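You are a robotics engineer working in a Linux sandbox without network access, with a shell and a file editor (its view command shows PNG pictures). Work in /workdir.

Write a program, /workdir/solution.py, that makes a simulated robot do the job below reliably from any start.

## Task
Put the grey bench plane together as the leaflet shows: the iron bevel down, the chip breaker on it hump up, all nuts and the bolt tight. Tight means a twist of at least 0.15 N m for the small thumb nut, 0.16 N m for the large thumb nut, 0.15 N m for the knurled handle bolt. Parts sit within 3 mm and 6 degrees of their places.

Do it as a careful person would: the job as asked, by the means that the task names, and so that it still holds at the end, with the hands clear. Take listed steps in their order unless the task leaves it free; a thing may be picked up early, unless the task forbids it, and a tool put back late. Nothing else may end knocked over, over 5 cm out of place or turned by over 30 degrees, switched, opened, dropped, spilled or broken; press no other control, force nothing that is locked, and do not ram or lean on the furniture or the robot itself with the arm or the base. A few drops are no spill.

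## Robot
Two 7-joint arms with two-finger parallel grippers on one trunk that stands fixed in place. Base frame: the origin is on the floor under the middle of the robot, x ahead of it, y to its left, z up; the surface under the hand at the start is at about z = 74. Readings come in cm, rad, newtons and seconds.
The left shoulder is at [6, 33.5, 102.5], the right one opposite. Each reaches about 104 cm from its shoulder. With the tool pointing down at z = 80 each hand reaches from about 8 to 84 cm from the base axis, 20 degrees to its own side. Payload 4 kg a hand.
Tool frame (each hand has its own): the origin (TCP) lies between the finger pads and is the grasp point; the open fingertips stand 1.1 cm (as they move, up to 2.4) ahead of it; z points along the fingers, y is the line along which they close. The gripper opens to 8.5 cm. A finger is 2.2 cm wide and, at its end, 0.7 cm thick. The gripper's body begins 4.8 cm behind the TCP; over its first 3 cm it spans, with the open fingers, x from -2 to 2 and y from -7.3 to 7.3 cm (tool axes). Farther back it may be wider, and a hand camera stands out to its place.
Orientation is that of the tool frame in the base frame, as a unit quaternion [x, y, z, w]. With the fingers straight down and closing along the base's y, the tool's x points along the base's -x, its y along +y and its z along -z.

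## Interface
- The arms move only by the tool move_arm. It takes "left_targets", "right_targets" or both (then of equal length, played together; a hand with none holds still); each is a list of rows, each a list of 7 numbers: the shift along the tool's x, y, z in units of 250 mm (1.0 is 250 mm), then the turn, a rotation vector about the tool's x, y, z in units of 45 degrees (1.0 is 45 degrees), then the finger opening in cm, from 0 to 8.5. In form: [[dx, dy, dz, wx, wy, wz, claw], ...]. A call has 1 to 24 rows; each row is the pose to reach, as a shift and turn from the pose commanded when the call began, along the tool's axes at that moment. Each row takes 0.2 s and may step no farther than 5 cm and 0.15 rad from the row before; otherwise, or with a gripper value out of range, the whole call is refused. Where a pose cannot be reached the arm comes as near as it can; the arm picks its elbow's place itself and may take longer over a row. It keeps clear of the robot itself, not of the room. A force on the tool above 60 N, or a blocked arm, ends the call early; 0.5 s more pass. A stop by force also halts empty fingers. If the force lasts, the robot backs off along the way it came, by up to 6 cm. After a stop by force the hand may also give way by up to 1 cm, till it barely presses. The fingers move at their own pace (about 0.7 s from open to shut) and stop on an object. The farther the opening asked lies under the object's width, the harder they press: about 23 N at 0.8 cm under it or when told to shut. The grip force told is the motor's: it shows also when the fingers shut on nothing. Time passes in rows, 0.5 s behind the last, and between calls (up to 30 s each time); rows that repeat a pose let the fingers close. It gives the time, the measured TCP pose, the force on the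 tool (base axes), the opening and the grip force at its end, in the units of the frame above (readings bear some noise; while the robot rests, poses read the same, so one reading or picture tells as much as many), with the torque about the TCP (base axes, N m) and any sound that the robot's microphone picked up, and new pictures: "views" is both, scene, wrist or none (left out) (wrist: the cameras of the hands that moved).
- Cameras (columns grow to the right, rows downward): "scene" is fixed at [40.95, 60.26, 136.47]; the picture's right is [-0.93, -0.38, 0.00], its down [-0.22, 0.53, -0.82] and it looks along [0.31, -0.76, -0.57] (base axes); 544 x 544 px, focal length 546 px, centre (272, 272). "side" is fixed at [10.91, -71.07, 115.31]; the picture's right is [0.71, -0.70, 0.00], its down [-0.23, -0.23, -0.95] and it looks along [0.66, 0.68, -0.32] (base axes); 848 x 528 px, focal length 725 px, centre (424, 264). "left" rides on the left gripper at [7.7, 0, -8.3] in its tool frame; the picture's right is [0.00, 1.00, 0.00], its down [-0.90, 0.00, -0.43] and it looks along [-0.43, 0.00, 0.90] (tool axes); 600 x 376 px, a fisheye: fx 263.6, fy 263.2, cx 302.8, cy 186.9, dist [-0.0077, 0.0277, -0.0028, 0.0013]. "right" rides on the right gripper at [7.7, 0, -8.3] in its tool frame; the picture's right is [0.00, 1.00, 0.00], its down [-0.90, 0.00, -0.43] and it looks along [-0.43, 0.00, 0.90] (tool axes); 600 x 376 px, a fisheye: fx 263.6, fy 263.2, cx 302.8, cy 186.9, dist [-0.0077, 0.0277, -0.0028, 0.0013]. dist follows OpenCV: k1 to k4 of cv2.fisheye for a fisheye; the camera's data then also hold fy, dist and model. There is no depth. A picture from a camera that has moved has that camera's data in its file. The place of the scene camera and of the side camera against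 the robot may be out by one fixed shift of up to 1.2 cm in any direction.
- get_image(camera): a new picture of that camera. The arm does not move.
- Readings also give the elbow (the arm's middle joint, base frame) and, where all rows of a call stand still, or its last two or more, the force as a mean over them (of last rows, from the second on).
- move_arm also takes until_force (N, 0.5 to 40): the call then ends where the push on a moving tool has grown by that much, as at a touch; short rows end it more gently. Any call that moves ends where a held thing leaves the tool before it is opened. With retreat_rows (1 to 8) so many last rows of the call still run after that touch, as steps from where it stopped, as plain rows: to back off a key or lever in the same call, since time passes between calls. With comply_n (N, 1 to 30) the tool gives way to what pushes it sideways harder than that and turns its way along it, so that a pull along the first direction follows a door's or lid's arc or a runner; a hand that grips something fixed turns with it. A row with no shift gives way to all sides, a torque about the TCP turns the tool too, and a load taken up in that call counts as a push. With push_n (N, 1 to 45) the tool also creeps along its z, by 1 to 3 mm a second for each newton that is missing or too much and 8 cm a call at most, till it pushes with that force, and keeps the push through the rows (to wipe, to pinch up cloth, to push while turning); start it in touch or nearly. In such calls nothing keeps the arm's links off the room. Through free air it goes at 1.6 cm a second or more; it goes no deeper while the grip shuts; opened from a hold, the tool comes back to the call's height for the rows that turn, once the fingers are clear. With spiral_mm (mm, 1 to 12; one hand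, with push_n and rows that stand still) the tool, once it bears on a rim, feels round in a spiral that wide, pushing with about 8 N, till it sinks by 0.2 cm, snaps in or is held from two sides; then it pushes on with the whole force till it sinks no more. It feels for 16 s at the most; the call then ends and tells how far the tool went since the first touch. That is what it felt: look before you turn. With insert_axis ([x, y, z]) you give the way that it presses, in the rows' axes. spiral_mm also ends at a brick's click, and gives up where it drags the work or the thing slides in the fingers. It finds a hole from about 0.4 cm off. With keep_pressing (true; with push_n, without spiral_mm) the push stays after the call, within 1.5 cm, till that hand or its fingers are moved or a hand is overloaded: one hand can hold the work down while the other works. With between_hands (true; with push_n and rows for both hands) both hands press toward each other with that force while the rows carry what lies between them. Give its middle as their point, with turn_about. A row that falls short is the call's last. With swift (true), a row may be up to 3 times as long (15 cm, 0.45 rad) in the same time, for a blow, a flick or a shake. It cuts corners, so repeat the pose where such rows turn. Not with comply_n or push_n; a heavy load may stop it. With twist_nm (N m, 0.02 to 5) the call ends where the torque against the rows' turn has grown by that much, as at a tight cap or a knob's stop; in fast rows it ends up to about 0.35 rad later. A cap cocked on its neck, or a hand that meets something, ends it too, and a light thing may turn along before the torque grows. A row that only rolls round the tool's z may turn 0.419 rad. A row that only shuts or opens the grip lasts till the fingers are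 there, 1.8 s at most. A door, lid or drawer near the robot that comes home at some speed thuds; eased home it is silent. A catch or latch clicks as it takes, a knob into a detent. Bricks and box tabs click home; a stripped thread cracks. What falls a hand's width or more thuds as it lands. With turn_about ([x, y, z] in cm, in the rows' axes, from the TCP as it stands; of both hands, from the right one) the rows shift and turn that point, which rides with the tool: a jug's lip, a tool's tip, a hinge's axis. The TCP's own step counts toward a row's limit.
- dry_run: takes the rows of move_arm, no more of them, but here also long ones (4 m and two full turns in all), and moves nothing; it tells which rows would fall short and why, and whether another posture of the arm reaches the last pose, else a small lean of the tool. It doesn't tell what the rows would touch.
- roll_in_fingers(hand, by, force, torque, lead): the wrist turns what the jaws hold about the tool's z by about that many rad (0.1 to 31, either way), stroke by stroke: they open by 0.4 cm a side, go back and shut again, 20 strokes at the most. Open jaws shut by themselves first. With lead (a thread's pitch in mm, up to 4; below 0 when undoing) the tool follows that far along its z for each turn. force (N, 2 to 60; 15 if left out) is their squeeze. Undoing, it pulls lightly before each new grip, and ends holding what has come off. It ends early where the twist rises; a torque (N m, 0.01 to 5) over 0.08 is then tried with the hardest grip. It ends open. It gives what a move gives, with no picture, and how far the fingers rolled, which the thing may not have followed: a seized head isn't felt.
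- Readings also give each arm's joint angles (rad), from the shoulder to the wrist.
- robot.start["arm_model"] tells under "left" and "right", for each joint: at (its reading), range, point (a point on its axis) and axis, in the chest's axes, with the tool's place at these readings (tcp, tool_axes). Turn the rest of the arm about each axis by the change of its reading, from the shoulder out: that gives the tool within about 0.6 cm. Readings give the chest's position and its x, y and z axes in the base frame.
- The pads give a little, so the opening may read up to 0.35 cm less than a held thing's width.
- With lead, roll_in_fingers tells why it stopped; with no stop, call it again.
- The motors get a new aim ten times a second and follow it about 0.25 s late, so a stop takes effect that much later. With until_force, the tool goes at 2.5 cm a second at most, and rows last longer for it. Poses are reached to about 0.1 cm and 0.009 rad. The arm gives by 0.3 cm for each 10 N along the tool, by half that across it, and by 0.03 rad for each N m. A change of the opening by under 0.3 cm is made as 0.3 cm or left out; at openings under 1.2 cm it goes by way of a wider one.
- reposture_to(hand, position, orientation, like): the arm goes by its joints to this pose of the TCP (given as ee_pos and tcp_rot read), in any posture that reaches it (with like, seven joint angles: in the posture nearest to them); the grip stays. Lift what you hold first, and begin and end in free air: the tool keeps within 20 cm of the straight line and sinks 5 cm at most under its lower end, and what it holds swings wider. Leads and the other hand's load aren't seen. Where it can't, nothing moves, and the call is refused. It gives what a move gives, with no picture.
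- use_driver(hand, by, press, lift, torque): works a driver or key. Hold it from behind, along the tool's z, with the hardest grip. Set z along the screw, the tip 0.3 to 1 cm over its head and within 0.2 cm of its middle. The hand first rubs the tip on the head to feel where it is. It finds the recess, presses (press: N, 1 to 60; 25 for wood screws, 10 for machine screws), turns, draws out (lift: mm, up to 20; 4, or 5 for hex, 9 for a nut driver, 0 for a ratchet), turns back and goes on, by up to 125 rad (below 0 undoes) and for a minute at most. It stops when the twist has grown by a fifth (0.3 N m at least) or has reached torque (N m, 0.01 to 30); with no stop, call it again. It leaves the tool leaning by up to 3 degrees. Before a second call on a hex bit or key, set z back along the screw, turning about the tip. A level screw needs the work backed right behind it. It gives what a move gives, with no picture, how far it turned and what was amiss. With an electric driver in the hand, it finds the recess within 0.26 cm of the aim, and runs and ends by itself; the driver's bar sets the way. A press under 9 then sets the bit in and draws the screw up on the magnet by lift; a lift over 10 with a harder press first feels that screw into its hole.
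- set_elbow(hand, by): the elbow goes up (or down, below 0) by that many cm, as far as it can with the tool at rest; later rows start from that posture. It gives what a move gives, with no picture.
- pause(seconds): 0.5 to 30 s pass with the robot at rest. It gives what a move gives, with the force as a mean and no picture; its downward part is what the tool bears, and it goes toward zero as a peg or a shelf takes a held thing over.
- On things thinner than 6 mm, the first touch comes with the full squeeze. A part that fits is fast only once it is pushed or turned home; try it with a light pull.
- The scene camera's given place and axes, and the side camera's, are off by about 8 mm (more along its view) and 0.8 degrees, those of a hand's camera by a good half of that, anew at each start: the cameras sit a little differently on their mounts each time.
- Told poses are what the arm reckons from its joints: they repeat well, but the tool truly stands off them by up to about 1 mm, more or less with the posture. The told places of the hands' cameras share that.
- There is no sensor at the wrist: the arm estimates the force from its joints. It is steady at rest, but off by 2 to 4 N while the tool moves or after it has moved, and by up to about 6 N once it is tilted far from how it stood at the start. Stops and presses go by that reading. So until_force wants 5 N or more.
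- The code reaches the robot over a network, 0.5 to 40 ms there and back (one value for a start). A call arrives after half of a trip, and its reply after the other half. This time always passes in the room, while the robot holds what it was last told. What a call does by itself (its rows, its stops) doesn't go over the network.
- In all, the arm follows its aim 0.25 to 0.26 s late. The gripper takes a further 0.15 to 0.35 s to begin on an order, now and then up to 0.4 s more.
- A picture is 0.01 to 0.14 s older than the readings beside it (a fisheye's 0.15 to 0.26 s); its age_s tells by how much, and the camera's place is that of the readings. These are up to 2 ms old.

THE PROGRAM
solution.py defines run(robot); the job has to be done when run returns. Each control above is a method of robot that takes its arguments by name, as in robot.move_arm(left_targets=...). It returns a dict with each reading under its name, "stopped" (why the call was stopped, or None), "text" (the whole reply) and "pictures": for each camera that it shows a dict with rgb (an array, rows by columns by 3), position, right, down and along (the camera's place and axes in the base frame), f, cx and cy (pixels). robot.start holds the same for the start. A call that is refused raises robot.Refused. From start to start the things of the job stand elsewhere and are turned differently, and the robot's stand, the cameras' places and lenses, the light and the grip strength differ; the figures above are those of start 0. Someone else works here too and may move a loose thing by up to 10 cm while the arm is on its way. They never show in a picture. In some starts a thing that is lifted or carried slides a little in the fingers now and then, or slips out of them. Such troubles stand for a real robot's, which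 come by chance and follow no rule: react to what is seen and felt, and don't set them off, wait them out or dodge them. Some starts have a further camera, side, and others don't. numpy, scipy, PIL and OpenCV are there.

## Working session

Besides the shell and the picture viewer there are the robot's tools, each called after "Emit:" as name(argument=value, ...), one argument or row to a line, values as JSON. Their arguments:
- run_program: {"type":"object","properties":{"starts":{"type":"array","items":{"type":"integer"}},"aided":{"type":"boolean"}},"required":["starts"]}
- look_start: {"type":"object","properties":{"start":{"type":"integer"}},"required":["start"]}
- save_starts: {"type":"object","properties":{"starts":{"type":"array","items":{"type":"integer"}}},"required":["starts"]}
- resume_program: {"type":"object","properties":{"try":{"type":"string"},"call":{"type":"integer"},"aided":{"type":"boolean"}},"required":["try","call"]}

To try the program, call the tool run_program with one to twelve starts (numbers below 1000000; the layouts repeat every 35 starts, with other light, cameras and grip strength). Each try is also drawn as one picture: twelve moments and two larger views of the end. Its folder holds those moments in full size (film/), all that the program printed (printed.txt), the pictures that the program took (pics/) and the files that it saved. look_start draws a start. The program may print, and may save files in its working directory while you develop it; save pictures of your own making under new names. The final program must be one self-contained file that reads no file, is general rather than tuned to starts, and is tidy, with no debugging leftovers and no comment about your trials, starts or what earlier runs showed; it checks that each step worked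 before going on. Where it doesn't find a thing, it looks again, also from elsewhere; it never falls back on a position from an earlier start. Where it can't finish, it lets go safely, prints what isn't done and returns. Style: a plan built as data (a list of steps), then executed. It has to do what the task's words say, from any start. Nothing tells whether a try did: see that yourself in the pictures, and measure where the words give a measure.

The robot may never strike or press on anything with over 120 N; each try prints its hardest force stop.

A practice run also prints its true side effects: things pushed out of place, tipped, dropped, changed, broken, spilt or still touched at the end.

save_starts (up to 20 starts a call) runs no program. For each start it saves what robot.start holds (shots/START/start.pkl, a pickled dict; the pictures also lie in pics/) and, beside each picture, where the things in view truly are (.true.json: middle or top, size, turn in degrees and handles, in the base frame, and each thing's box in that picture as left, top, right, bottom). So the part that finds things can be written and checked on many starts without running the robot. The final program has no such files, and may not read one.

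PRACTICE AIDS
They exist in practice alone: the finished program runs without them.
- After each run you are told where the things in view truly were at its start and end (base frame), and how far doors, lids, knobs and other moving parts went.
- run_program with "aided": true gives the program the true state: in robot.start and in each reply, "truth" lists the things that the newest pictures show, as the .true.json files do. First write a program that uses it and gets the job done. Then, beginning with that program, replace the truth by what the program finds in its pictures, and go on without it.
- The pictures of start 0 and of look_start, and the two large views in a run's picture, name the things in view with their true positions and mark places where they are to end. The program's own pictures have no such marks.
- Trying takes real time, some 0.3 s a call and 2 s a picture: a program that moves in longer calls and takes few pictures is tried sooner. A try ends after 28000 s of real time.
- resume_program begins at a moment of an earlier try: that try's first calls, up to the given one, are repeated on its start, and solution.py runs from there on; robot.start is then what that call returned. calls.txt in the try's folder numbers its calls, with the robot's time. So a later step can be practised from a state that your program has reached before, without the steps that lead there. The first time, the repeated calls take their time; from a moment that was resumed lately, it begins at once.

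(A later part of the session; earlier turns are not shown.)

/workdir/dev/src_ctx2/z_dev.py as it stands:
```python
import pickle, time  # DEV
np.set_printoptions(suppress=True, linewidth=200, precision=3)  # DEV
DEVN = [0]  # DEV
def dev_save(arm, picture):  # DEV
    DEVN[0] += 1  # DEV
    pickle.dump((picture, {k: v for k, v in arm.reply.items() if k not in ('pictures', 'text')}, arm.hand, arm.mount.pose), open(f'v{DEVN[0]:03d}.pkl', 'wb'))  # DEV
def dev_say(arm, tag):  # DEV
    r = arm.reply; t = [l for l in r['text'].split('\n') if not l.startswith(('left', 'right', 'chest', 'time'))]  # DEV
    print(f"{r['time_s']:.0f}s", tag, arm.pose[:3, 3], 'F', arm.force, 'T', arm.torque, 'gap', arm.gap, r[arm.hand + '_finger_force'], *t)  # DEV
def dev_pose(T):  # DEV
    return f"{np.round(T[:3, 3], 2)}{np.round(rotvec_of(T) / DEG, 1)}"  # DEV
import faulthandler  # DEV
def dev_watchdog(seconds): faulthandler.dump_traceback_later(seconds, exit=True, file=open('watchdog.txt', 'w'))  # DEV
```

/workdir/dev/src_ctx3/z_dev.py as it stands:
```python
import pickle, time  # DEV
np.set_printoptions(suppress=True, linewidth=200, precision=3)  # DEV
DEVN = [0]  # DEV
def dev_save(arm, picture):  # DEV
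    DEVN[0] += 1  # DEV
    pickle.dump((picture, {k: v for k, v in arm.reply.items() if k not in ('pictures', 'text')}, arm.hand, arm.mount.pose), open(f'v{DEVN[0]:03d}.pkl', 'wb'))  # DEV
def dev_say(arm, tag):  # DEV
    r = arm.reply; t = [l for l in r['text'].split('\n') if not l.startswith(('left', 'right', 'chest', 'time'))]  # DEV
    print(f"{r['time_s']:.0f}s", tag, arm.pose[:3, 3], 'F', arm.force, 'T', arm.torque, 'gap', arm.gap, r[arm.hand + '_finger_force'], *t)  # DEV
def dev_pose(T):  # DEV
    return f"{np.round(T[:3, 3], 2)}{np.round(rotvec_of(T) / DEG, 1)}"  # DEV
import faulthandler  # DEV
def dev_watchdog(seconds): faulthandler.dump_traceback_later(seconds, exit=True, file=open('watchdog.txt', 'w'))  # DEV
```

```bash
cd /workdir && cat src/g_bench.py
```

```text
# ---------------------------------------------------------------- planning

SIGHT_LINE = np.linspace((7.7, 0, -8.3), (2.4, 0, -1), 10)


@dataclass
class Stage:
    """Where a part changes holds: on the bench, or in the air if a taker is named."""

    pose: np.ndarray
    taker: Arm = None
    grasp: Grasp = None
    twin: np.ndarray = None


def rate(arm, grasp, tool, obstacles):
    """How well an arm gets its tool to a pose for a grasp, from 0 to 1."""
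    if lowest(tool, grasp.width) + grasp.overhang < BENCH - 0.1:
        return 0.0
    ease = min(arm.ease(tool), arm.ease(tool @ shift(z=-6)))
    if ease <= 0:
        return 0.0
    tool = tool @ shift(z=-1.7 * grasp.overhang)
    room = min(clearance(tool, grasp.width, obstacles.data), *(
        clearance(tool @ shift(z=-back), grasp.opening, obstacles.data) for back in (0, 2.5, 5, 10)))
    sight = obstacles.query(apply(tool, SIGHT_LINE))[0].min()
    comfort = 0.88 + 0.03 * room - 0.02 * abs(arm.posture(tool)[6])
    return np.sqrt(ease) * ramp(room, 0.1, 0.6) * ramp(sight, -0.3, 1.5) * comfort


class Planner:
    """What is known of the things on the bench, and the ways that it leaves the arms."""

    CARRY = BENCH + 3.8
    MEETING = shift(54, 0, 99)

    def __init__(self, robot, kinds):
        self.arms = [Arm(robot, "right"), Arm(robot, "left")]
        self.parts = {name: Part(kind, np.eye(4), lost=True) for name, kind in kinds.items()}
        self.body = self.parts["body"]
        self.fixtures, self.taken = np.empty((0, 3)), np.empty((0, 2))

    def known(self):
        found = [part for part in self.parts.values() if not part.lost]
        return found + [block for part in found for block in stand(part)]

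    def other(self, arm):
        return self.arms[1 - self.arms.index(arm)]

    def obstacles(self, without=None):
        return np.concatenate([self.fixtures, *(
            part.points for part in self.known() if without not in part.lineage())])

    def obstacles_near(self, pose, without):
        points = self.obstacles(without)
        return cKDTree(points[norm(points - pose[:3, 3], axis=1) < 35])

    def clear_height(self, arm, path):
        """The least height of the tool at which the hand and its load get along a path."""
        other = self.other(arm)
        tree = cKDTree(np.r_[self.obstacles(arm.load), hand_points(other.pose, other.gap)])
        carried = hand_points(np.eye(4), max(arm.gap, arm.claw))
        if arm.load:
            carried = np.r_[carried, apply(arm.load.place, arm.load.shape.skin)]
        height = min(pose[2, 3] for pose in path)
        for pose in path:
            while height < 125:
                points = apply(arm.raised(pose, height), carried)
                gaps = tree.query(points, distance_upper_bound=2.2)[0]
                if points[:, 2].min() > self.CARRY and np.isinf(gaps).all():
                    break
                height = max(height, pose[2, 3]) + 1
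        return height

    def best_hold(self, arm, grasp, part, pose, obstacles=None):
        """The merit of a grasp for a part at a pose, and the twin of the pose that earns it."""
        obstacles = obstacles or self.obstacles_near(pose, part)
        twins = pose @ np.array(part.shape.twins)
        merits = [rate(arm, grasp, twin @ grasp.tool, obstacles) for twin in twins]
        return max(merits), twins[np.argmax(merits)]

    def best_twin(self, arm, grasp, part, pose):
        merit, twin = self.best_hold(arm, grasp, part, pose)
        if not merit:
            raise Trouble("there is no room for the hand")
        return twin

    def holds(self, part):
        """The pairs of arm and grasp that can hold a part, with the one that does so now."""
        return [*itertools.product(self.arms, part.shape.grasps),
                *((arm, arm.grasp) for arm in self.arms if arm.load is part)]

    def merits(self, part, pose, fitting=False, obstacles=None):
        """The merit of each hold for a part at a pose, or for fitting it there."""
        obstacles, merits = obstacles or self.obstacles_near(pose, part), {}
        for hold in self.holds(part):
            worth = hold[1].fitting if fitting else 1
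            merits[hold] = worth and worth * self.best_hold(*hold, part, pose, obstacles)[0]
        return merits

    def first_holds(self, part):
        """The merit of each hold with which a part can leave the place where it is."""
        if part.carrier in self.arms:
            return {(part.carrier, part.carrier.grasp): 1}
        return self.merits(part, part.pose)

    def free_places(self, part, rest, yaws):
        """For each yaw, the roomiest place for a part that is near both arms."""
        tree = cKDTree(np.r_[self.taken, self.obstacles(part)[:, :2]])
        spots = lattice((36, -33, BENCH), (76, 34, BENCH + 1), 1.5).reshape(-1, 3)
        stretch = np.max([norm((spots - arm.shoulder)[:, :2], axis=1) for arm in self.arms], 0)
        skin = part.shape.skin[::len(part.shape.skin) // int(15 * part.shape.radius) + 1]
        for yaw in yaws[:1 if part.shape.round and abs(rest[2, 2]) > 0.99 else None]:
            pose = turn(Z * yaw * DEG) @ rest
            room = tree.query(spots[:, None, :2] + apply(pose, skin)[:, :2])[0].min(1).clip(0, 4)
            merit = room - 0.04 * stretch - 0.4 * (stretch - 66).clip(0) - 100 * (room < 1)
            if room.max() >= 1:
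                yield shift(*spots[merit.argmax()]) @ pose

    def changes_on_bench(self, part):
        """The ways from one hold to another by putting the part down in between."""
        for rest in part.shape.rests if not part.shape.perch else []:
            for pose in self.free_places(part, rest, range(0, 360, 60)):
                holds = [entry for entry in self.merits(part, pose).items() if entry[1]]
                for (first, a), (second, b) in itertools.permutations(holds, 2):
                    yield first, second, (0.5 if rest[2, 2] > 0.99 else 0.3) * a * b, Stage(pose)

    def changes_in_air(self, part):
        """The ways from one hold to another by passing the part from hand to hand."""
        kind, (right, left) = part.shape, self.arms
        obstacles = self.obstacles_near(self.MEETING, part)
        choices = [[grasp for arm, grasp in self.holds(part) if arm is side] for side in self.arms]
        for a, b, twin in itertools.product(*choices, kind.twins[::3]):
            tool_a, tool_b = a.tool, twin @ b.tool
            facing = tool_a[:3, 2] - tool_b[:3, 2]
            room = norm(facing) > 1.2 and min(
                clearance(tool_a, gap_a, hand_points(tool_b, gap_b)) for gap_a, gap_b in
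                [(a.width, b.width), (a.width, b.opening), (a.opening, b.width)])
            if room > 0.2:
                level = turn(swing(unit(facing), Y)) @ shift(*-kind.middle)
                pose = max((self.MEETING @ turn(Y * k * 30 * DEG) @ level for k in range(12)),
                           key=lambda pose: min(right.ease(pose @ tool_a), left.ease(pose @ tool_b)))
                merit = 0.25 * ramp(room, 0, 0.6) * rate(right, a, pose @ tool_a, obstacles) * rate(
                    left, b, pose @ tool_b, obstacles)
                yield (right, a), (left, b), merit, Stage(pose, left, b, twin)
                yield (left, b), (right, a), merit, Stage(pose @ twin, right, a, inverse(twin))

    def route(self, part, goal):
        """The arm and grasp that start a part on its way to a goal, and its next stage if any."""
        start, value = self.first_holds(part), self.merits(part, goal, fitting=True)
        ideal, stages = max(start.values()) * max(value.values()), {}

        def worth(hold):
            return start[hold] * value[hold]

        if max(map(worth, start)) < 0.3 * ideal:
            changes = [*self.changes_on_bench(part), *self.changes_in_air(part)]
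            for first, second, merit, stage in changes * 3:
                if merit * value[second] > value[first] and second[1] in part.shape.grasps:
                    value[first], stages[first] = merit * value[second], stage
        best = max(start, key=worth)
        print(f"   route {best[0].hand} g{[*part.shape.grasps, best[1]].index(best[1])} {start[best]:.2f}*{value[best]:.2f} of {ideal:.2f}", best in stages and (dev_pose(stages[best].pose), bool(stages[best].taker)))  # DEV
        if not worth(best):
            raise Trouble("no hand can get it there")
        return *best, stages.get(best)


# ---------------------------------------------------------------- handling

FINE, COARSE = [6, 3, 2, 1.5], [18, 12, 8, 5, 3, 2, 1.5]


class Handler(Planner):
    """Finds the parts and carries them about."""

    # Where the left arm looks at the bench from: x, y, yaw and tilt. The right one mirrors it.
    STATIONS = [(40, 35, 70, 0), (62, 32, 10, 20), (62, 8, -20, 20),
                (56, 8, -100, 0), (40, 12, -30, 0), (50, -5, 50, 0)]
    STANDOFF = shift(z=-4.5)
    SLIDES = [np.eye(4), *(shift(z=0.3) @ turn((X * roll + Y * pitch) * DEG)
                           for pitch in (0, 15, -15, 30, -30) for roll in (0, 8, -8, 16, -16))]

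    def travel(self, arm, goal, alone=True):
        """Go up, across and down, no higher than it takes to clear everything."""
        other = self.other(arm)
        if alone and not other.is_at(other.home, 3, 0.3):
            self.travel(other, other.home, alone=False)
        path = [arm.aim, *arm.between(arm.aim, goal)]
        height = self.clear_height(arm, path)
        across = [arm.raised(pose, height) for pose in path]
        corners = [arm.aim, *across[:1] * 2 * bool(height > arm.aim[2, 3]), *across[1:-1],
                   *across[-1:] * 2 * bool(height > goal[2, 3]), goal]
        if arm.follow([row for a, b in zip(corners, corners[1:]) for row in arm.between(a, b, 4.5)]):
            dev_drift(arm)  # DEV
            return
        dev_say(arm, "SHORT " + dev_pose(inverse(goal) @ arm.pose) + str(arm.joints))  # DEV
        if arm.stopped:
            raise Trouble("the hand met something on its way")
        arm.line(arm.raised(arm.aim, max(height + 8, 104)))
        if not (arm.reposture(arm.raised(goal, max(height + 8, 104))) and arm.line(goal)):
            raise Trouble("the arm does not get there")

    def look_from(self, arm, pose):
        pose = arm.raised(pose, self.clear_height(arm, [pose]))
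        if not arm.is_at(pose, 0.5, 0.05):
            self.travel(arm, pose)
        return arm.look()

    def look_round(self, arm, point):
        """Views of a point on the bench from three sides."""
        x, y = (point - arm.shoulder)[:2]
        centre = point[:2] - 4 * unit(np.array([x, y]))
        return [self.look_from(arm, pointing_down(*centre, z, np.arctan2(y, x) + yaw * DEG)
                               @ shift(abs(yaw) / 25)) for yaw, z in [(-90, 98), (0, 93), (90, 98)]]

    def sweep(self):
        """Views of the whole bench."""
        return [self.look_from(arm, pointing_down(x, y * arm.side, 104, yaw * DEG * arm.side)
                               @ turn(Y * tilt * DEG))
                for arm in self.arms for x, y, yaw, tilt in self.STATIONS]

    def survey(self):
        """Calibrate the hand cameras, find the parts and map what else is on the bench."""
        for arm in self.arms:
            if not arm.reposture(arm.home):
                arm.line(arm.home)
        views = self.sweep()
        for arm in self.arms:
            learn_wood([view for view in views if view.arm is arm])
        if not find_body(views, self.body):
            raise Trouble("the plane's body is nowhere to be seen")
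        for arm in self.arms[::-1]:
            views += self.look_round(arm, self.body.middle)
        fit_mounts(views, [self.body], [8, 5, 3, 2.5])
        if edge_support(views[-3:], self.body) < 0.5:
            raise Trouble("the plane's body is not where it was")
        self.body.lost = False
        scan = Scan(views, *WORKSPACE)
        for part in sorted(self.parts.values(), key=lambda part: -len(part.shape.skin)):
            if part.lost:
                iron = self.parts["iron"]
                part.pose = (iron if part.shape is BREAKER and not iron.lost else self.body).pose
                scan.find(part, self.known())
        plain = [part for part in self.known() if edge_support(views, part) > 0.7]
        fit_mounts(views, plain or [self.body], [4, 3, 2, 2, 1.5])
        ground = Ground(scan, self.known())
        blocks = [part.points for part in self.known() if part.shape is BLOCK]
        self.fixtures, self.taken = np.concatenate([ground.points, *blocks]), ground.taken

    def search(self, part):
        """Look for a lost part round its last place, and then over the whole bench."""
        arm = min(self.arms, key=lambda arm: (not arm.load, norm(arm.shoulder - part.middle)))
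        if not arm.load:
            arm.claw = WIDE
        last = np.clip(part.middle, (42, -45, 0), (85, 42, 200))
        views = self.look_round(arm, last)
        Scan(views, last[:2] - 22, last[:2] + 22).find(part, self.known())
        if part.lost:
            Scan(views + self.sweep(), *WORKSPACE).find(part, self.known())
        if part.lost:
            raise Trouble("it is nowhere to be seen")

    def locate(self, views, part):
        """Fit a loose part to close views of it."""
        frame = shift(*part.middle)
        trials = [(part.pose, frame, NEARBY, [8, 4, 2, 1.5]), (part.pose, frame, NEARBY, COARSE)]
        trials += [(shift(*part.middle[:2], BENCH) @ rest, frame, NEARBY, COARSE)
                   for rest in part.shape.rests if part.shape.round and abs(rest[2, 2]) > 0.99]
        trials += [(part.pose, frame, LOOSE, COARSE[1:])]
        support = best_fit(views, part, trials, self.known())
        dev_check("locate", part, support, views)  # DEV
        if support < 0.45:
            part.pose, part.lost = trials[0][0], True
            raise Trouble("it is not where it was")

    def locate_load(self, view, carried=True):
        """Fit what a hand holds; once it has been carried, it may have slid in the fingers."""
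        arm, part = view.arm, view.arm.load
        held, points, pinch = part.pose, part.points, arm.pose @ shift(z=fingertip(arm.gap) - 0.6)
        support = best_fit([view], part, [(held, pinch, GRIPPED, FINE)])
        moved = norm(part.points - points, axis=1).mean()
        if carried and (support < 0.55 or moved > 0.08 + 0.01 * part.shape.radius):
            print(f"   SLID? {support:.2f} {moved:.2f}")  # DEV
            support = best_fit([view], part, [
                (pinch @ slide @ inverse(pinch) @ held, pinch, SLID, reaches)
                for slide in self.SLIDES for reaches in (FINE, COARSE)])
        arm.grasp.tool = inverse(part.place)
        dev_check(f"load {moved:.2f} " + dev_pose(part.place @ arm.nominal.tool), part, support, [view])  # DEV
        return support

    def reach_in(self, arm, tool):
        """Bring the open fingers in from the standoff, feeling for anything in their way."""
        arm.line(tool @ self.STANDOFF)
        for _ in range(3):
            if arm.line(tool, 0.5, until_force=8) or arm.is_at(tool, 0.25, 0.05):
                return
        dev_say(arm, "BLOCKED " + dev_pose(inverse(tool) @ arm.pose))  # DEV
        tips = [(0, side * (arm.gap / 2 + 0.6), fingertip(arm.gap) + 0.1) for side in (-1, 1)]
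        self.fixtures = np.r_[self.fixtures, apply(arm.pose, tips)]
        arm.line(tool @ self.STANDOFF)
        raise Trouble("something is in the way of the fingers")

    def grab(self, arm, part, grasp):
        tool = part.pose @ grasp.tool
        tool = shift(z=max(0, BENCH + 0.05 - lowest(tool, grasp.width))) @ tool
        self.reach_in(arm, tool)
        arm.grip(0)
        dev_say(arm, "grab")  # DEV
        if abs(arm.gap - grasp.width) > 0.35:
            arm.grip(grasp.opening)
            arm.line(tool @ self.STANDOFF)
            raise Trouble("the fingers missed it")
        part.ride_on(arm)
        error = part.place @ grasp.tool
        part.place = shift(*error[:3, 3] * (X + Z)) @ turn(rotvec_of(error) * Y) @ inverse(grasp.tool)
        arm.load, arm.grasp = part, replace(grasp, tool=inverse(part.place))
        arm.nominal = grasp  # DEV

    def take(self, arm, part, grasp):
        """Pick a part up, unless the hand holds it already."""
        if arm.load is part:
            return
        arm.claw, views = grasp.opening, []
        part.pose = self.best_twin(arm, grasp, part, part.pose)
        views.append(self.look_from(arm, part.pose @ grasp.tool @ shift(0, 6, -11)))
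        self.locate(views, part)
        part.pose = self.best_twin(arm, grasp, part, part.pose)
        self.travel(arm, part.pose @ grasp.tool @ self.STANDOFF)
        views.append(arm.look())
        self.locate(views, part)
        part.pose = self.best_twin(arm, grasp, part, part.pose)
        self.grab(arm, part, grasp)
        self.locate_load(arm.look(), carried=False)
        arm.slide(2 * Z, 1.0)

    def put_down(self, arm, pose):
        pose = self.best_twin(arm, arm.grasp, arm.load, pose)
        self.travel(arm, shift(z=2) @ pose @ inverse(arm.load.place))
        self.locate_load(arm.look())
        tool = shift(z=-0.1) @ pose @ inverse(arm.load.place)
        if not arm.line(tool, 0.3, until_force=6) and not arm.is_at(tool, 0.3, 0.05):
            arm.line(tool, 0.3, until_force=8)
        dev_say(arm, "put down " + dev_pose(inverse(tool) @ arm.pose))  # DEV
        part = arm.load
        arm.let_go()
        part.pose = pose

    def hand_over(self, giver, stage):
        part, taker = giver.load, stage.taker
        self.travel(giver, stage.pose @ inverse(part.place))
        self.locate_load(giver.look())
        copied = Part(part.shape, part.pose @ stage.twin)
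        taker.claw = stage.grasp.opening
        self.travel(taker, copied.pose @ stage.grasp.tool @ shift(z=-10), alone=False)
        self.grab(taker, copied, stage.grasp)
        part.carrier, part.place, taker.load = taker, copied.place, part
        giver.let_go(taker, back=10)
        self.locate_load(taker.look(), carried=False)

    def set_aside(self, part):
        """Put a part on the best free place, upright if that can be done."""
        start, best = self.first_holds(part), (0, None, None)
        for rest in part.shape.rests:
            for place in self.free_places(part, rest, range(0, 360, 60)):
                merits, worth = self.merits(part, place), 1 if rest[2, 2] > 0.99 else 0.5
                best = max(best, *((worth * start[hold] * merits[hold], hold, place)
                                   for hold in start), key=lambda choice: choice[0])
        if not best[0]:
            raise Trouble("no hand can set aside what is in the way")
        (arm, grasp), place = best[1:]
        self.take(arm, part, grasp)
        self.put_down(arm, place)

    def make_room(self, part, pose):
        """Set aside loose parts that overhang a part at a pose or keep every hand from it."""
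        points = apply(pose, part.shape.skin)
        gaps = {other: cKDTree(points).query(other.points)[0].min() for other in self.parts.values()
                if not (other.lost or other.carrier or other.shape.perch or other in (part, self.body))}
        for other in sorted(gaps, key=gaps.get):
            if gaps[other] < 6 and (other.hides(points, points.mean(0) + 100 * Z).any()
                                    or max(self.merits(part, pose).values()) < 0.05):
                self.set_aside(other)

    def fetch(self, part, goal):
        """Get a part into a hand that can put it at a goal, and return that arm."""
        for arm in self.arms:
            if arm.load not in (part, None):
                self.set_aside(arm.load)
        if part.lost:
            self.search(part)
        if not part.carrier:
            self.make_room(part, part.pose)
            self.make_room(part, goal)
        for _ in range(5):
            arm, grasp, stage = self.route(part, goal)
            self.take(arm, part, grasp)
            if not stage:
                return arm
            if stage.taker:
                self.hand_over(arm, stage)
            else:
                self.put_down(arm, stage.pose)
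        raise Trouble("no hand got the right hold on it")
```

```bash
cd /workdir && cat src/h_job.py src/z_dev.py
```

```text
# ---------------------------------------------------------------- assembly

@dataclass
class Seat:
    """Where a part belongs on its base."""

    kind: Kind
    base: str
    place: np.ndarray
    entry: float  # how far above its place it first meets its stud, pins or hole
    thread: float = 0.0  # how far above its place its thread takes


SEATS = {
    "frog": Seat(FROG, "body", shift(3.6, 0, SOLE), 4.1),
    "frog nut": Seat(SMALL_NUT, "body", shift(3.6, 0, 1.22), 0.88, 0.76),
    "handle": Seat(HANDLE, "body", shift(10.6, 0, SOLE), 0.9),
    "bolt": Seat(BOLT, "handle", shift(z=-0.4), 11.78, 0.45),
    "iron": Seat(IRON, "frog", BED, 2.15),
    "breaker": Seat(BREAKER, "frog", BED @ shift(z=0.26), 1.89),
    "cap": Seat(CAP, "frog", BED @ shift(z=0.44), 1.71),
    "large nut": Seat(LARGE_NUT, "frog", BED @ shift(z=1.28), 0.87, 0.75),
    "ring": Seat(RING, "body", shift(-12.21, 0, SOLE), 6.72),
    "knob": Seat(KNOB, "body", shift(-12.21, 0, 1.3), 5.92),
    "knob nut": Seat(SMALL_NUT, "body", shift(-12.21, 0, 6.5), 0.72, 0.7),
}


class Assembler(Handler):
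    """Puts the plane together."""

    LEAD = 0.125  # cm that a thread advances in a turn
    FRICTION = 0.55  # force at which the pads slip, over their squeeze
    CREEP = 0.0013  # N m of twist that a thread gains in a second under slipping pads
    FIRST_TURN = 0.7
    NUDGES = [(0, 0), (0.15, 0), (-0.15, 0), (0, 0.15), (0, -0.15), (0.3, 0), (-0.3, 0)]

    def __init__(self, robot):
        super().__init__(robot, {"body": BODY, **{name: seat.kind for name, seat in SEATS.items()}})

    def pose_of(self, seat):
        return self.parts[seat.base].pose @ seat.place

    def prospects(self, pose):
        """How well the arms could bring the parts to their seats with the body at a pose."""
        fixtures, best = cKDTree(self.fixtures), []
        for name, seat in SEATS.items():
            part, detour = self.parts[name], 0.2 if seat.kind.perch else 0.7
            goal = (pose @ SEATS[seat.base].place if seat.base in SEATS else pose) @ seat.place
            start, end = (self.merits(part, at, True, fixtures) for at in (part.pose, goal))
            best.append(max(end[hold] * (1 if start[hold] else detour) for hold in end))
        print("   prospects", dev_pose(pose), np.round(best, 2))  # DEV
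        return 0.7 * min(best) + 0.3 * np.mean(best)

    def arrange(self):
        """Move the body if the arms could not work well on it where it stands."""
        body = self.body
        if body.lost:
            self.search(body)
        present = 0 if body.carrier or body.pose[2, 2] < 0.999 else self.prospects(body.pose)
        if present > 0.45:
            return
        self.make_room(body, body.pose)
        start = self.first_holds(body)

        def merit(place):
            end = self.merits(body, place, fitting=True)
            return ramp(max(start[hold] * end[hold] for hold in start), 0, 0.1) * self.prospects(place)

        places = list(self.free_places(body, BODY.rests[0], range(-120, -59, 10)))
        merits = list(map(merit, places))
        if max(merits, default=0) > present + 0.1:
            place = places[np.argmax(merits)]
            self.put_down(self.fetch(body, place), place)

    def locate_plane(self, views, seat):
        """Fit the plane to close views of a seat."""
        body, base, known = self.body, self.parts[seat.base], self.known()
        marks = [part for part in known
                 if body in part.lineage() and (part is base or part.shape in (BODY, FROG))]
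        flat = shift(*body.pose[:2, 3], BENCH) @ turn(Z * np.arctan2(*body.pose[1::-1, 0]))
        freedom = {body: (shift(*self.pose_of(seat)[:3, 3]), NUDGED)}
        if base is not body and not any(part.carrier is base for part in known):
            freedom[base] = base.pose, PINNED
        for base.place, body.place, reaches in [(base.place, flat, FINE), (base.place, flat, COARSE)]:
            fit(views, marks, freedom, reaches, known)
            dev_check("plane " + (dev_pose(base.place) if len(freedom) > 1 else ""), body, edge_support(views, body, known), views, marks)  # DEV
            if edge_support(views, body, known) > 0.5:
                return
        body.pose, body.lost = flat, True
        raise Trouble("the plane is not where it was")

    def align(self, arm, seat):
        """Bring the load just over its seat, by eye."""
        part = arm.load
        twin = inverse(self.pose_of(seat)) @ self.best_twin(arm, arm.grasp, part, self.pose_of(seat))
        above = shift(z=seat.entry + 0.7) @ turn(Z * bool(seat.thread) * self.FIRST_TURN / 2) @ twin

        def hover():
            return self.pose_of(seat) @ above @ inverse(part.place)

        views = [self.look_from(arm, hover() @ shift(0, aside, -1.5)) for aside in (6.5, -6.5)]
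        self.locate_load(views[-1])
        self.locate_plane(views, seat)
        self.travel(arm, hover() @ shift(z=-1.5))
        for _ in range(3):
            arm.settle(hover())
            views.append(arm.look())
            self.locate_load(views[-1])
            self.locate_plane(views, seat)
            dev_say(arm, "hover " + dev_pose(inverse(self.pose_of(seat) @ above) @ part.pose))  # DEV
            if arm.is_at(hover(), 0.2, 0.03):
                break
        arm.settle(hover())

    def way_left(self, part, seat):
        """How far a part has yet to go down to its place or to the mouth of its thread."""
        return apply(inverse(self.pose_of(seat)), part.middle)[2] - seat.kind.middle[2] - seat.thread

    def feed(self, arm, seat):
        """Move the load down its seat's axis until it bears; return how far it went."""
        axis, way = self.pose_of(seat)[:3, 2], self.way_left(arm.load, seat)
        ahead = (arm.pose - arm.aim)[:3, 3] @ axis
        arm.slide((ahead - way - 0.3) * axis, np.clip(way / 20, 0.15, 0.4), until_force=6)
        dev_say(arm, f"lower {self.way_left(arm.load, seat):.2f} " + dev_pose(inverse(self.pose_of(seat)) @ arm.load.pose))  # DEV
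        return way - self.way_left(arm.load, seat)

    def lower(self, arm, seat):
        """Feed the load down to its place or its thread, feeling round for the way if it sticks."""
        axis, spirals = self.pose_of(seat)[:3, 2], [3, 5]
        slack = 0.3 + (0.2 * seat.thread or 0.7 * arm.grasp.overhang)
        for _ in range(12):
            stuck = self.feed(arm, seat) < 0.15
            if self.way_left(arm.load, seat) < slack:
                return
            if stuck and not spirals:
                break
            if stuck:
                arm.follow([arm.aim], push_n=8, spiral_mm=spirals.pop(0),
                           insert_axis=(-axis @ arm.aim[:3, :3]).tolist())
                dev_say(arm, f"SPIRAL " + dev_pose(inverse(self.pose_of(seat)) @ arm.load.pose))  # DEV
                arm.aim = arm.pose
        raise Trouble("it does not go down on its seat")

    def catch_thread(self, arm, seat):
        """Turn the load on the mouth of its thread until a pull no longer lifts it."""
        axis, landed = self.pose_of(seat)[:3, 2], arm.pose
        for nudge in [None, *self.NUDGES]:
            if nudge:
                arm.slide(0.4 * axis, 0.1, until_force=8)
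                arm.settle(shift(*0.6 * axis) @ landed @ shift(*nudge))
                self.feed(arm, seat)
            arm.line(shift(*-0.15 * axis) @ arm.pose, touching=True)
            arm.follow([about(arm.load.middle, -axis * angle) @ arm.aim
                        for angle in np.linspace(0, self.FIRST_TURN, 7)[1:]], touching=True)
            pressed = arm.pose
            arm.slide(0.42 * axis, touching=True)
            dev_say(arm, f"catch {nudge} rise {(arm.pose - pressed)[:3, 3] @ axis:.2f} " + dev_pose(inverse(self.pose_of(seat)) @ arm.load.pose))  # DEV
            if (arm.pose - pressed)[:3, 3] @ axis < 0.12:
                arm.slide(-0.27 * axis, touching=True)
                return
        raise Trouble("the thread does not take")

    def insert(self, arm, seat):
        """Leave the load on its seat, or lift it off again if it does not go on."""
        part = arm.load
        try:
            self.lower(arm, seat)
            if seat.thread:
                self.catch_thread(arm, seat)
            arm.let_go(self.parts[seat.base])
        except Trouble:
            way = seat.entry + 2 - self.way_left(part, seat)
            arm.slide(way * self.pose_of(seat)[:3, 2], 0.5, until_force=15)
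            if arm.load:
                raise

    def inspect(self, arm, name):
        """Look whether a part is on its seat, and return its height above its place."""
        part, seat = self.parts[name], SEATS[name]
        part.ride_on(self.parts[seat.base])
        part.lost, views, vantage = False, [], arm.aim
        for aside in (0, 6, -6):
            views.append(self.look_from(arm, vantage @ shift(0, aside, -abs(aside) / 2)))
            self.locate_plane(views, seat)
            pose = self.pose_of(seat)
            trials = [(pose @ shift(z=z), pose, SEATED, FINE) for z in sorted({0, seat.thread})]
            support = best_fit(views, part, trials, self.known())
            error = inverse(pose) @ part.pose
            dev_check("inspect " + dev_pose(error), part, support, views)  # DEV
            if (support > 0.4 and norm(error[:2, 3]) < 0.3 and error[2, 3] < seat.thread + 0.45
                    and norm(rotvec_of(error)) < 6 * DEG):
                part.place = seat.place @ shift(*error[:2, 3], error[2, 3] * bool(seat.thread))
                return error[2, 3]
        part.pose, part.lost = pose, True
        part.ride_on(None)
        raise Trouble("it is not on its seat")

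    def put_on(self, name):
        part, seat = self.parts[name], SEATS[name]
        if self.body.lost:
            self.search(self.body)
        if self.body in part.lineage():
            self.inspect(self.stand_over(name)[0], name)
            return
        arm = self.fetch(part, self.pose_of(seat))
        self.align(arm, seat)
        self.insert(arm, seat)
        self.inspect(arm, name)

    def stand_over(self, name):
        """Bring a hand over a seated part; return its arm and the part's twin that it suits."""
        part, pose = self.parts[name], self.pose_of(SEATS[name])
        grasp = part.shape.grasps[0]
        arm = max(self.arms, key=lambda arm: self.best_hold(arm, grasp, part, pose)[0]
                  / (30 + norm((arm.pose - pose)[:3, 3])))
        twin = self.best_twin(arm, grasp, part, pose)
        arm.claw = grasp.width + 0.9
        self.travel(arm, twin @ grasp.tool @ self.STANDOFF)
        return arm, inverse(pose) @ twin

    def free_roll(self, arm, part, tool):
        """How far the open hand can roll back and forth round a part."""
        points = self.obstacles(part)
        points = points[apply(inverse(tool), points)[:, 2] < fingertip(arm.gap) + 0.1]

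        def free(angle):
            rolled = tool @ turn(Z * angle)
            return arm.ease(rolled) > 0 and clearance(rolled, arm.gap, points) > 0.2

        return [[0, *itertools.takewhile(free, way * np.arange(0.05, 1.16, 0.05))][-1]
                for way in (-1, 1)]

    def wind(self, arm, width, arc, turns):
        """Run a part down its thread by quick strokes with a light squeeze."""
        steps = max(1, round(arc / 0.41))
        angles = np.r_[0.02, np.linspace(0.04, min(arc, 0.04 + 0.41 * steps), steps + 1)]
        stroke = [arm.aim @ turn(Z * angle) for angle in (*-angles, *angles - angles[-1])]
        claws = [width + 0.7] * len(angles) + [width - 0.55] * len(angles)
        count = int(2 * np.pi * turns / (angles[-1] - 0.04)) + 1
        arm.follow(stroke * count, claws * count, touching=True)
        dev_say(arm, f"wound {turns:.1f} turns in {count}")  # DEV

    def wrench(self, arm, width, arc, twist):
        """Turn slowly with slipping pads until a twist has built up; False if nothing resists."""
        arm.grip(0)
        claw, slipping = 0, self.FRICTION * arm.squeeze * width / 200
        if slipping > 2 * twist:
            claw, slipping = width - 0.55, 0.55 * slipping
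        seconds = np.clip((1.3 * twist - slipping) / self.CREEP, 15, 100)
        stroke = [arm.aim @ turn(Z * angle) for angle in np.linspace(-min(arc, 0.36), 0, 24)]
        felt = []
        arm.grip(width + 0.7)
        while 5 * len(felt) < seconds:
            arm.follow(stroke[:1], touching=True)
            arm.grip(claw)
            arm.follow(stroke, touching=True)
            loaded = arm.torque
            arm.grip(width + 0.7)
            felt.append((arm.torque - loaded) @ arm.aim[:3, 2])
            if len(felt) > 1 and max(felt[-2:]) < 0.45 * slipping:
                dev_say(arm, f"wrench FREE {np.round(felt, 2)} of {slipping:.3f}")  # DEV
                return False
        dev_say(arm, f"wrench {np.round(felt, 2)} of {slipping:.3f}")  # DEV
        return True

    def tighten(self, name, twist):
        part, seat = self.parts[name], SEATS[name]
        if part.lost or self.body.lost or self.body not in part.lineage():
            self.put_on(name)
        arm, twin = self.stand_over(name)
        height, grasp = self.inspect(arm, name), seat.kind.grasps[0]
        tool = self.pose_of(seat) @ twin @ grasp.tool @ shift(z=-grasp.overhang)
        back, forth = self.free_roll(arm, part, tool)
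        print(f"   roll {back:.2f} {forth:.2f} height {height:.2f}")  # DEV
        if forth - back < 0.2:
            raise Trouble("there is no room to turn it")
        self.reach_in(arm, tool)
        for turns in (min(height + 0.25, seat.thread) / self.LEAD + 0.5, 1, 2, 3):
            arm.settle(tool @ turn(Z * forth))
            self.wind(arm, grasp.width, forth - back, turns)
            tight = self.wrench(arm, grasp.width, forth - back, twist)
            if tight:
                break
        arm.line(tool)
        arm.line(tool @ self.STANDOFF, 2.0)
        height = self.inspect(arm, name)
        if not tight:
            part.pose = part.pose @ twin
            self.grab(arm, part, grasp)
            self.insert(arm, seat)
            raise Trouble("it was not on its thread")
        if height > 0.3:
            raise Trouble("it is not all the way down")

    def withdraw(self):
        """Put down whatever a hand still holds, and take both hands clear."""
        for arm in self.arms:
            if arm.load:
                self.set_aside(arm.load)
        for arm in self.arms:
            self.travel(arm, arm.home, alone=False)


# -------------------------------------------------------------------- plan

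@dataclass
class Step:
    title: str
    action: object
    arguments: tuple = ()


PLAN = [
    Step("look over the bench", Assembler.survey),
    Step("stand the body within reach", Assembler.arrange),
    Step("seat the frog", Assembler.put_on, ("frog",)),
    Step("start a small thumb nut on the frog's stud", Assembler.put_on, ("frog nut",)),
    Step("tighten the frog's nut", Assembler.tighten, ("frog nut", 0.15)),
    Step("set the handle on its pins", Assembler.put_on, ("handle",)),
    Step("start the bolt through the handle", Assembler.put_on, ("bolt",)),
    Step("tighten the handle bolt", Assembler.tighten, ("bolt", 0.15)),
    Step("lay the iron on the frog, bevel down", Assembler.put_on, ("iron",)),
    Step("lay the chip breaker on the iron, hump up", Assembler.put_on, ("breaker",)),
    Step("lay the lever cap on the chip breaker", Assembler.put_on, ("cap",)),
    Step("start the large thumb nut", Assembler.put_on, ("large nut",)),
    Step("tighten the large thumb nut", Assembler.tighten, ("large nut", 0.16)),
    Step("put the ring on the front stud", Assembler.put_on, ("ring",)),
    Step("put the knob on the ring", Assembler.put_on, ("knob",)),
    Step("start a small thumb nut on the knob's stud", Assembler.put_on, ("knob nut",)),
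    Step("tighten the knob's nut", Assembler.tighten, ("knob nut", 0.15)),
]
WITHDRAW = Step("take the hands clear", Assembler.withdraw)
ATTEMPTS = 6


def carry_out(step, assembler, robot):
    """Try a step until its checks pass; False if they never do."""
    for _ in range(ATTEMPTS):
        try:
            dev_step(step, assembler)  # DEV
            step.action(assembler, *step.arguments)
            return True
        except (Trouble, robot.Refused) as trouble:
            print(f"Trying to {step.title}: {trouble}.")
    return False


def run(robot):
    assembler = Assembler(robot)
    left = list(PLAN)
    dev_restore(assembler, left)  # DEV
    while left and carry_out(left[0], assembler, robot):
        left.pop(0)
    if not carry_out(WITHDRAW, assembler, robot):
        left.append(WITHDRAW)
    for step in left:
        print(f"Not done: {step.title}.")
    if not left:
        print("The plane is together.")
import pickle, time, sys, zlib, faulthandler, traceback
np.set_printoptions(suppress=True, linewidth=200, precision=3)
DEVN = [0]; DEVT = dict(time=0, truth={}, calls=0); BLOB = None; DEV_PICS = True
def dev_save(arm, picture):
    DEVN[0] += 1
    pickle.dump((picture, {k: v for k, v in arm.reply.items() if k not in ('pictures', 'text')}, arm.hand, arm.mount.pose, dev_state(DEVT['job'], False) if 'job' in DEVT else None, DEVT.get('now')), open(f'v{DEVN[0]:03d}.pkl', 'wb'))
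def dev_say(arm, tag):
    r = arm.reply; t = [l[:110] for l in r['text'].split('\n') if not l.startswith(('left', 'right', 'chest', 'time'))]
    print(f"   {r['time_s']:.0f}s", tag, 'F', arm.force, 'gap', arm.gap, arm.squeeze, *t)
def dev_pose(T):
    return '[' + ' '.join(f'{v:.2f}' for v in T[:3, 3]) + '|' + ' '.join(f'{v:.1f}' for v in rotvec_of(T) / DEG) + ']'
def dev_watchdog(seconds): faulthandler.dump_traceback_later(seconds, exit=True, file=open('watchdog.txt', 'w'))
def dev_drift(arm):
    d = arm.joints - arm.posture(arm.pose)
    if abs(d).max() > 0.9: print('   drift', arm.hand, d, arm.joints)
DEV_NAMES = {'body': 'body', 'frog': 'frog', 'handle': 'plane handle', 'iron': 'iron', 'breaker': 'blued', 'cap': 'lever cap', 'ring': 'ring', 'knob': 'plane knob', 'bolt': 'bolt', 'large nut': 'large', 'frog nut': 'small', 'knob nut': 'small'}
def dev_check(tag, part, support, views, marks=None):
    job = DEVT['job']; name = next((n for n, p in job.parts.items() if p is part), '?'); extra = ''
    ts = [t for t in DEVT.get('now') or [] if DEV_NAMES.get(name, '#') in t['name']]
    if ts:
        mid = apply(part.pose, (-4.6, 0, 1.2)) if part.shape is FROG else part.middle
        t = min(ts, key=lambda t: norm(mid - t['centre'])); extra = f"err {np.round(mid - t['centre'], 2)} tilt {t['tilt']} yaw {t['yaw']}"
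    print(f"   {DEVT['time']:.0f}s v{DEVN[0]} {name} {tag} s={support:.2f}", dev_pose(part.pose) if tag.startswith(('locate', 'plane')) else '', extra)
    if not DEV_PICS: return
    v = views[-1]; k = 2
    im = cv2.resize((255 * (v.lens['rgb'][..., ::-1] / 255) ** .7).astype(np.uint8), None, fx=k, fy=k, interpolation=cv2.INTER_CUBIC)
    for o in outlines([v], list({part, *(marks or []), *([v.arm.load] if v.arm.load else [])}), job.known()):
        m, t, _ = o.match(1.5)
        for q, mm, tt in zip(o.view.project(apply(o.part.pose, o.points)), m, t):
            cv2.circle(im, tuple(np.rint((q + .5) * k - .5).astype(int)), 1, (0, 255, 0) if tt > .3 and abs(mm) < 1.2 else (0, 0, 255), -1)
    cv2.imwrite(f'o{DEVN[0]:03d}.jpg', im)
def dev_state(job, full=True):
    names = {id(p): n for n, p in job.parts.items()}; names.update({id(a): a.hand for a in job.arms})
    return dict(arms=[(a.mount.pose, a.mount.wood, a.claw, a.aim) for a in job.arms], parts={n: (p.place, names.get(id(p.carrier)), p.lost) for n, p in job.parts.items()},
                ground=full and (np.int16(np.rint(job.fixtures * 10)), np.int16(np.rint(job.taken * 10))))
def dev_load(job, state):
    for a, (m, w, c, aim) in zip(job.arms, state['arms']): a.mount.pose, a.mount.wood, a.claw, a.aim = m, w, c, aim
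    things = {**job.parts, **{a.hand: a for a in job.arms}, None: None}
    for n, (place, carrier, lost) in state['parts'].items(): p = job.parts[n]; p.place, p.carrier, p.lost = place, things[carrier], lost
    if state['ground']: job.fixtures, job.taken = (g / 10 for g in state['ground'])
def dev_step(step, job):
    i = PLAN.index(step) if step in PLAN else 99
    print(f"== {i} {step.title} t={DEVT['time']:.0f} call={DEVT['calls']} real={time.time() - DEVT['t0']:.0f}")
    if DEV_PICS: dev_watchdog(1200); pickle.dump((i, DEVT['calls'], dev_state(job)), open(f"s{DEVT['calls']:04d}.pkl", 'wb'))
    if time.time() - DEVT['t0'] > 3600: raise SystemExit('too long')
class DevRobot:
    def __init__(s, r): s.r, s.start, s.Refused = r, r.start, r.Refused
    def __getattr__(s, name):
        def call(**k):
            DEVT['calls'] += 1; reply = getattr(s.r, name)(**k); DEVT['time'] = reply.get('time_s', DEVT['time'])
            if name == 'get_image': DEVT['now'] = reply.get('truth')
            for l in reply['text'].split('\n'):
                if any(w in l for w in ('thud', 'crack', 'click', 'left the tool', 'sound')): print(f"   {DEVT['time']:.0f}s !!", l[:150])
            return reply
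        return call
def dev_restore(job, left):
    DEVT['job'] = job; DEVT['t0'] = time.time()
    if BLOB:
        i, DEVT['calls'], state = pickle.loads(zlib.decompress(BLOB)); dev_load(job, state); del left[:i]
run_plain = run
def run(robot):
    out = sys.stdout; sys.stdout = open('log.txt', 'w', 1)
    try: run_plain(DevRobot(robot))
    except BaseException: traceback.print_exc(file=sys.stdout); print("Trying CRASH", traceback.format_exc()[-300:].replace(chr(10), " "))
    finally:
        sys.stdout = out
        print(*[l for l in open('log.txt') if l.startswith(('Trying', 'Not done', 'The plane'))][:8], sep='')
```

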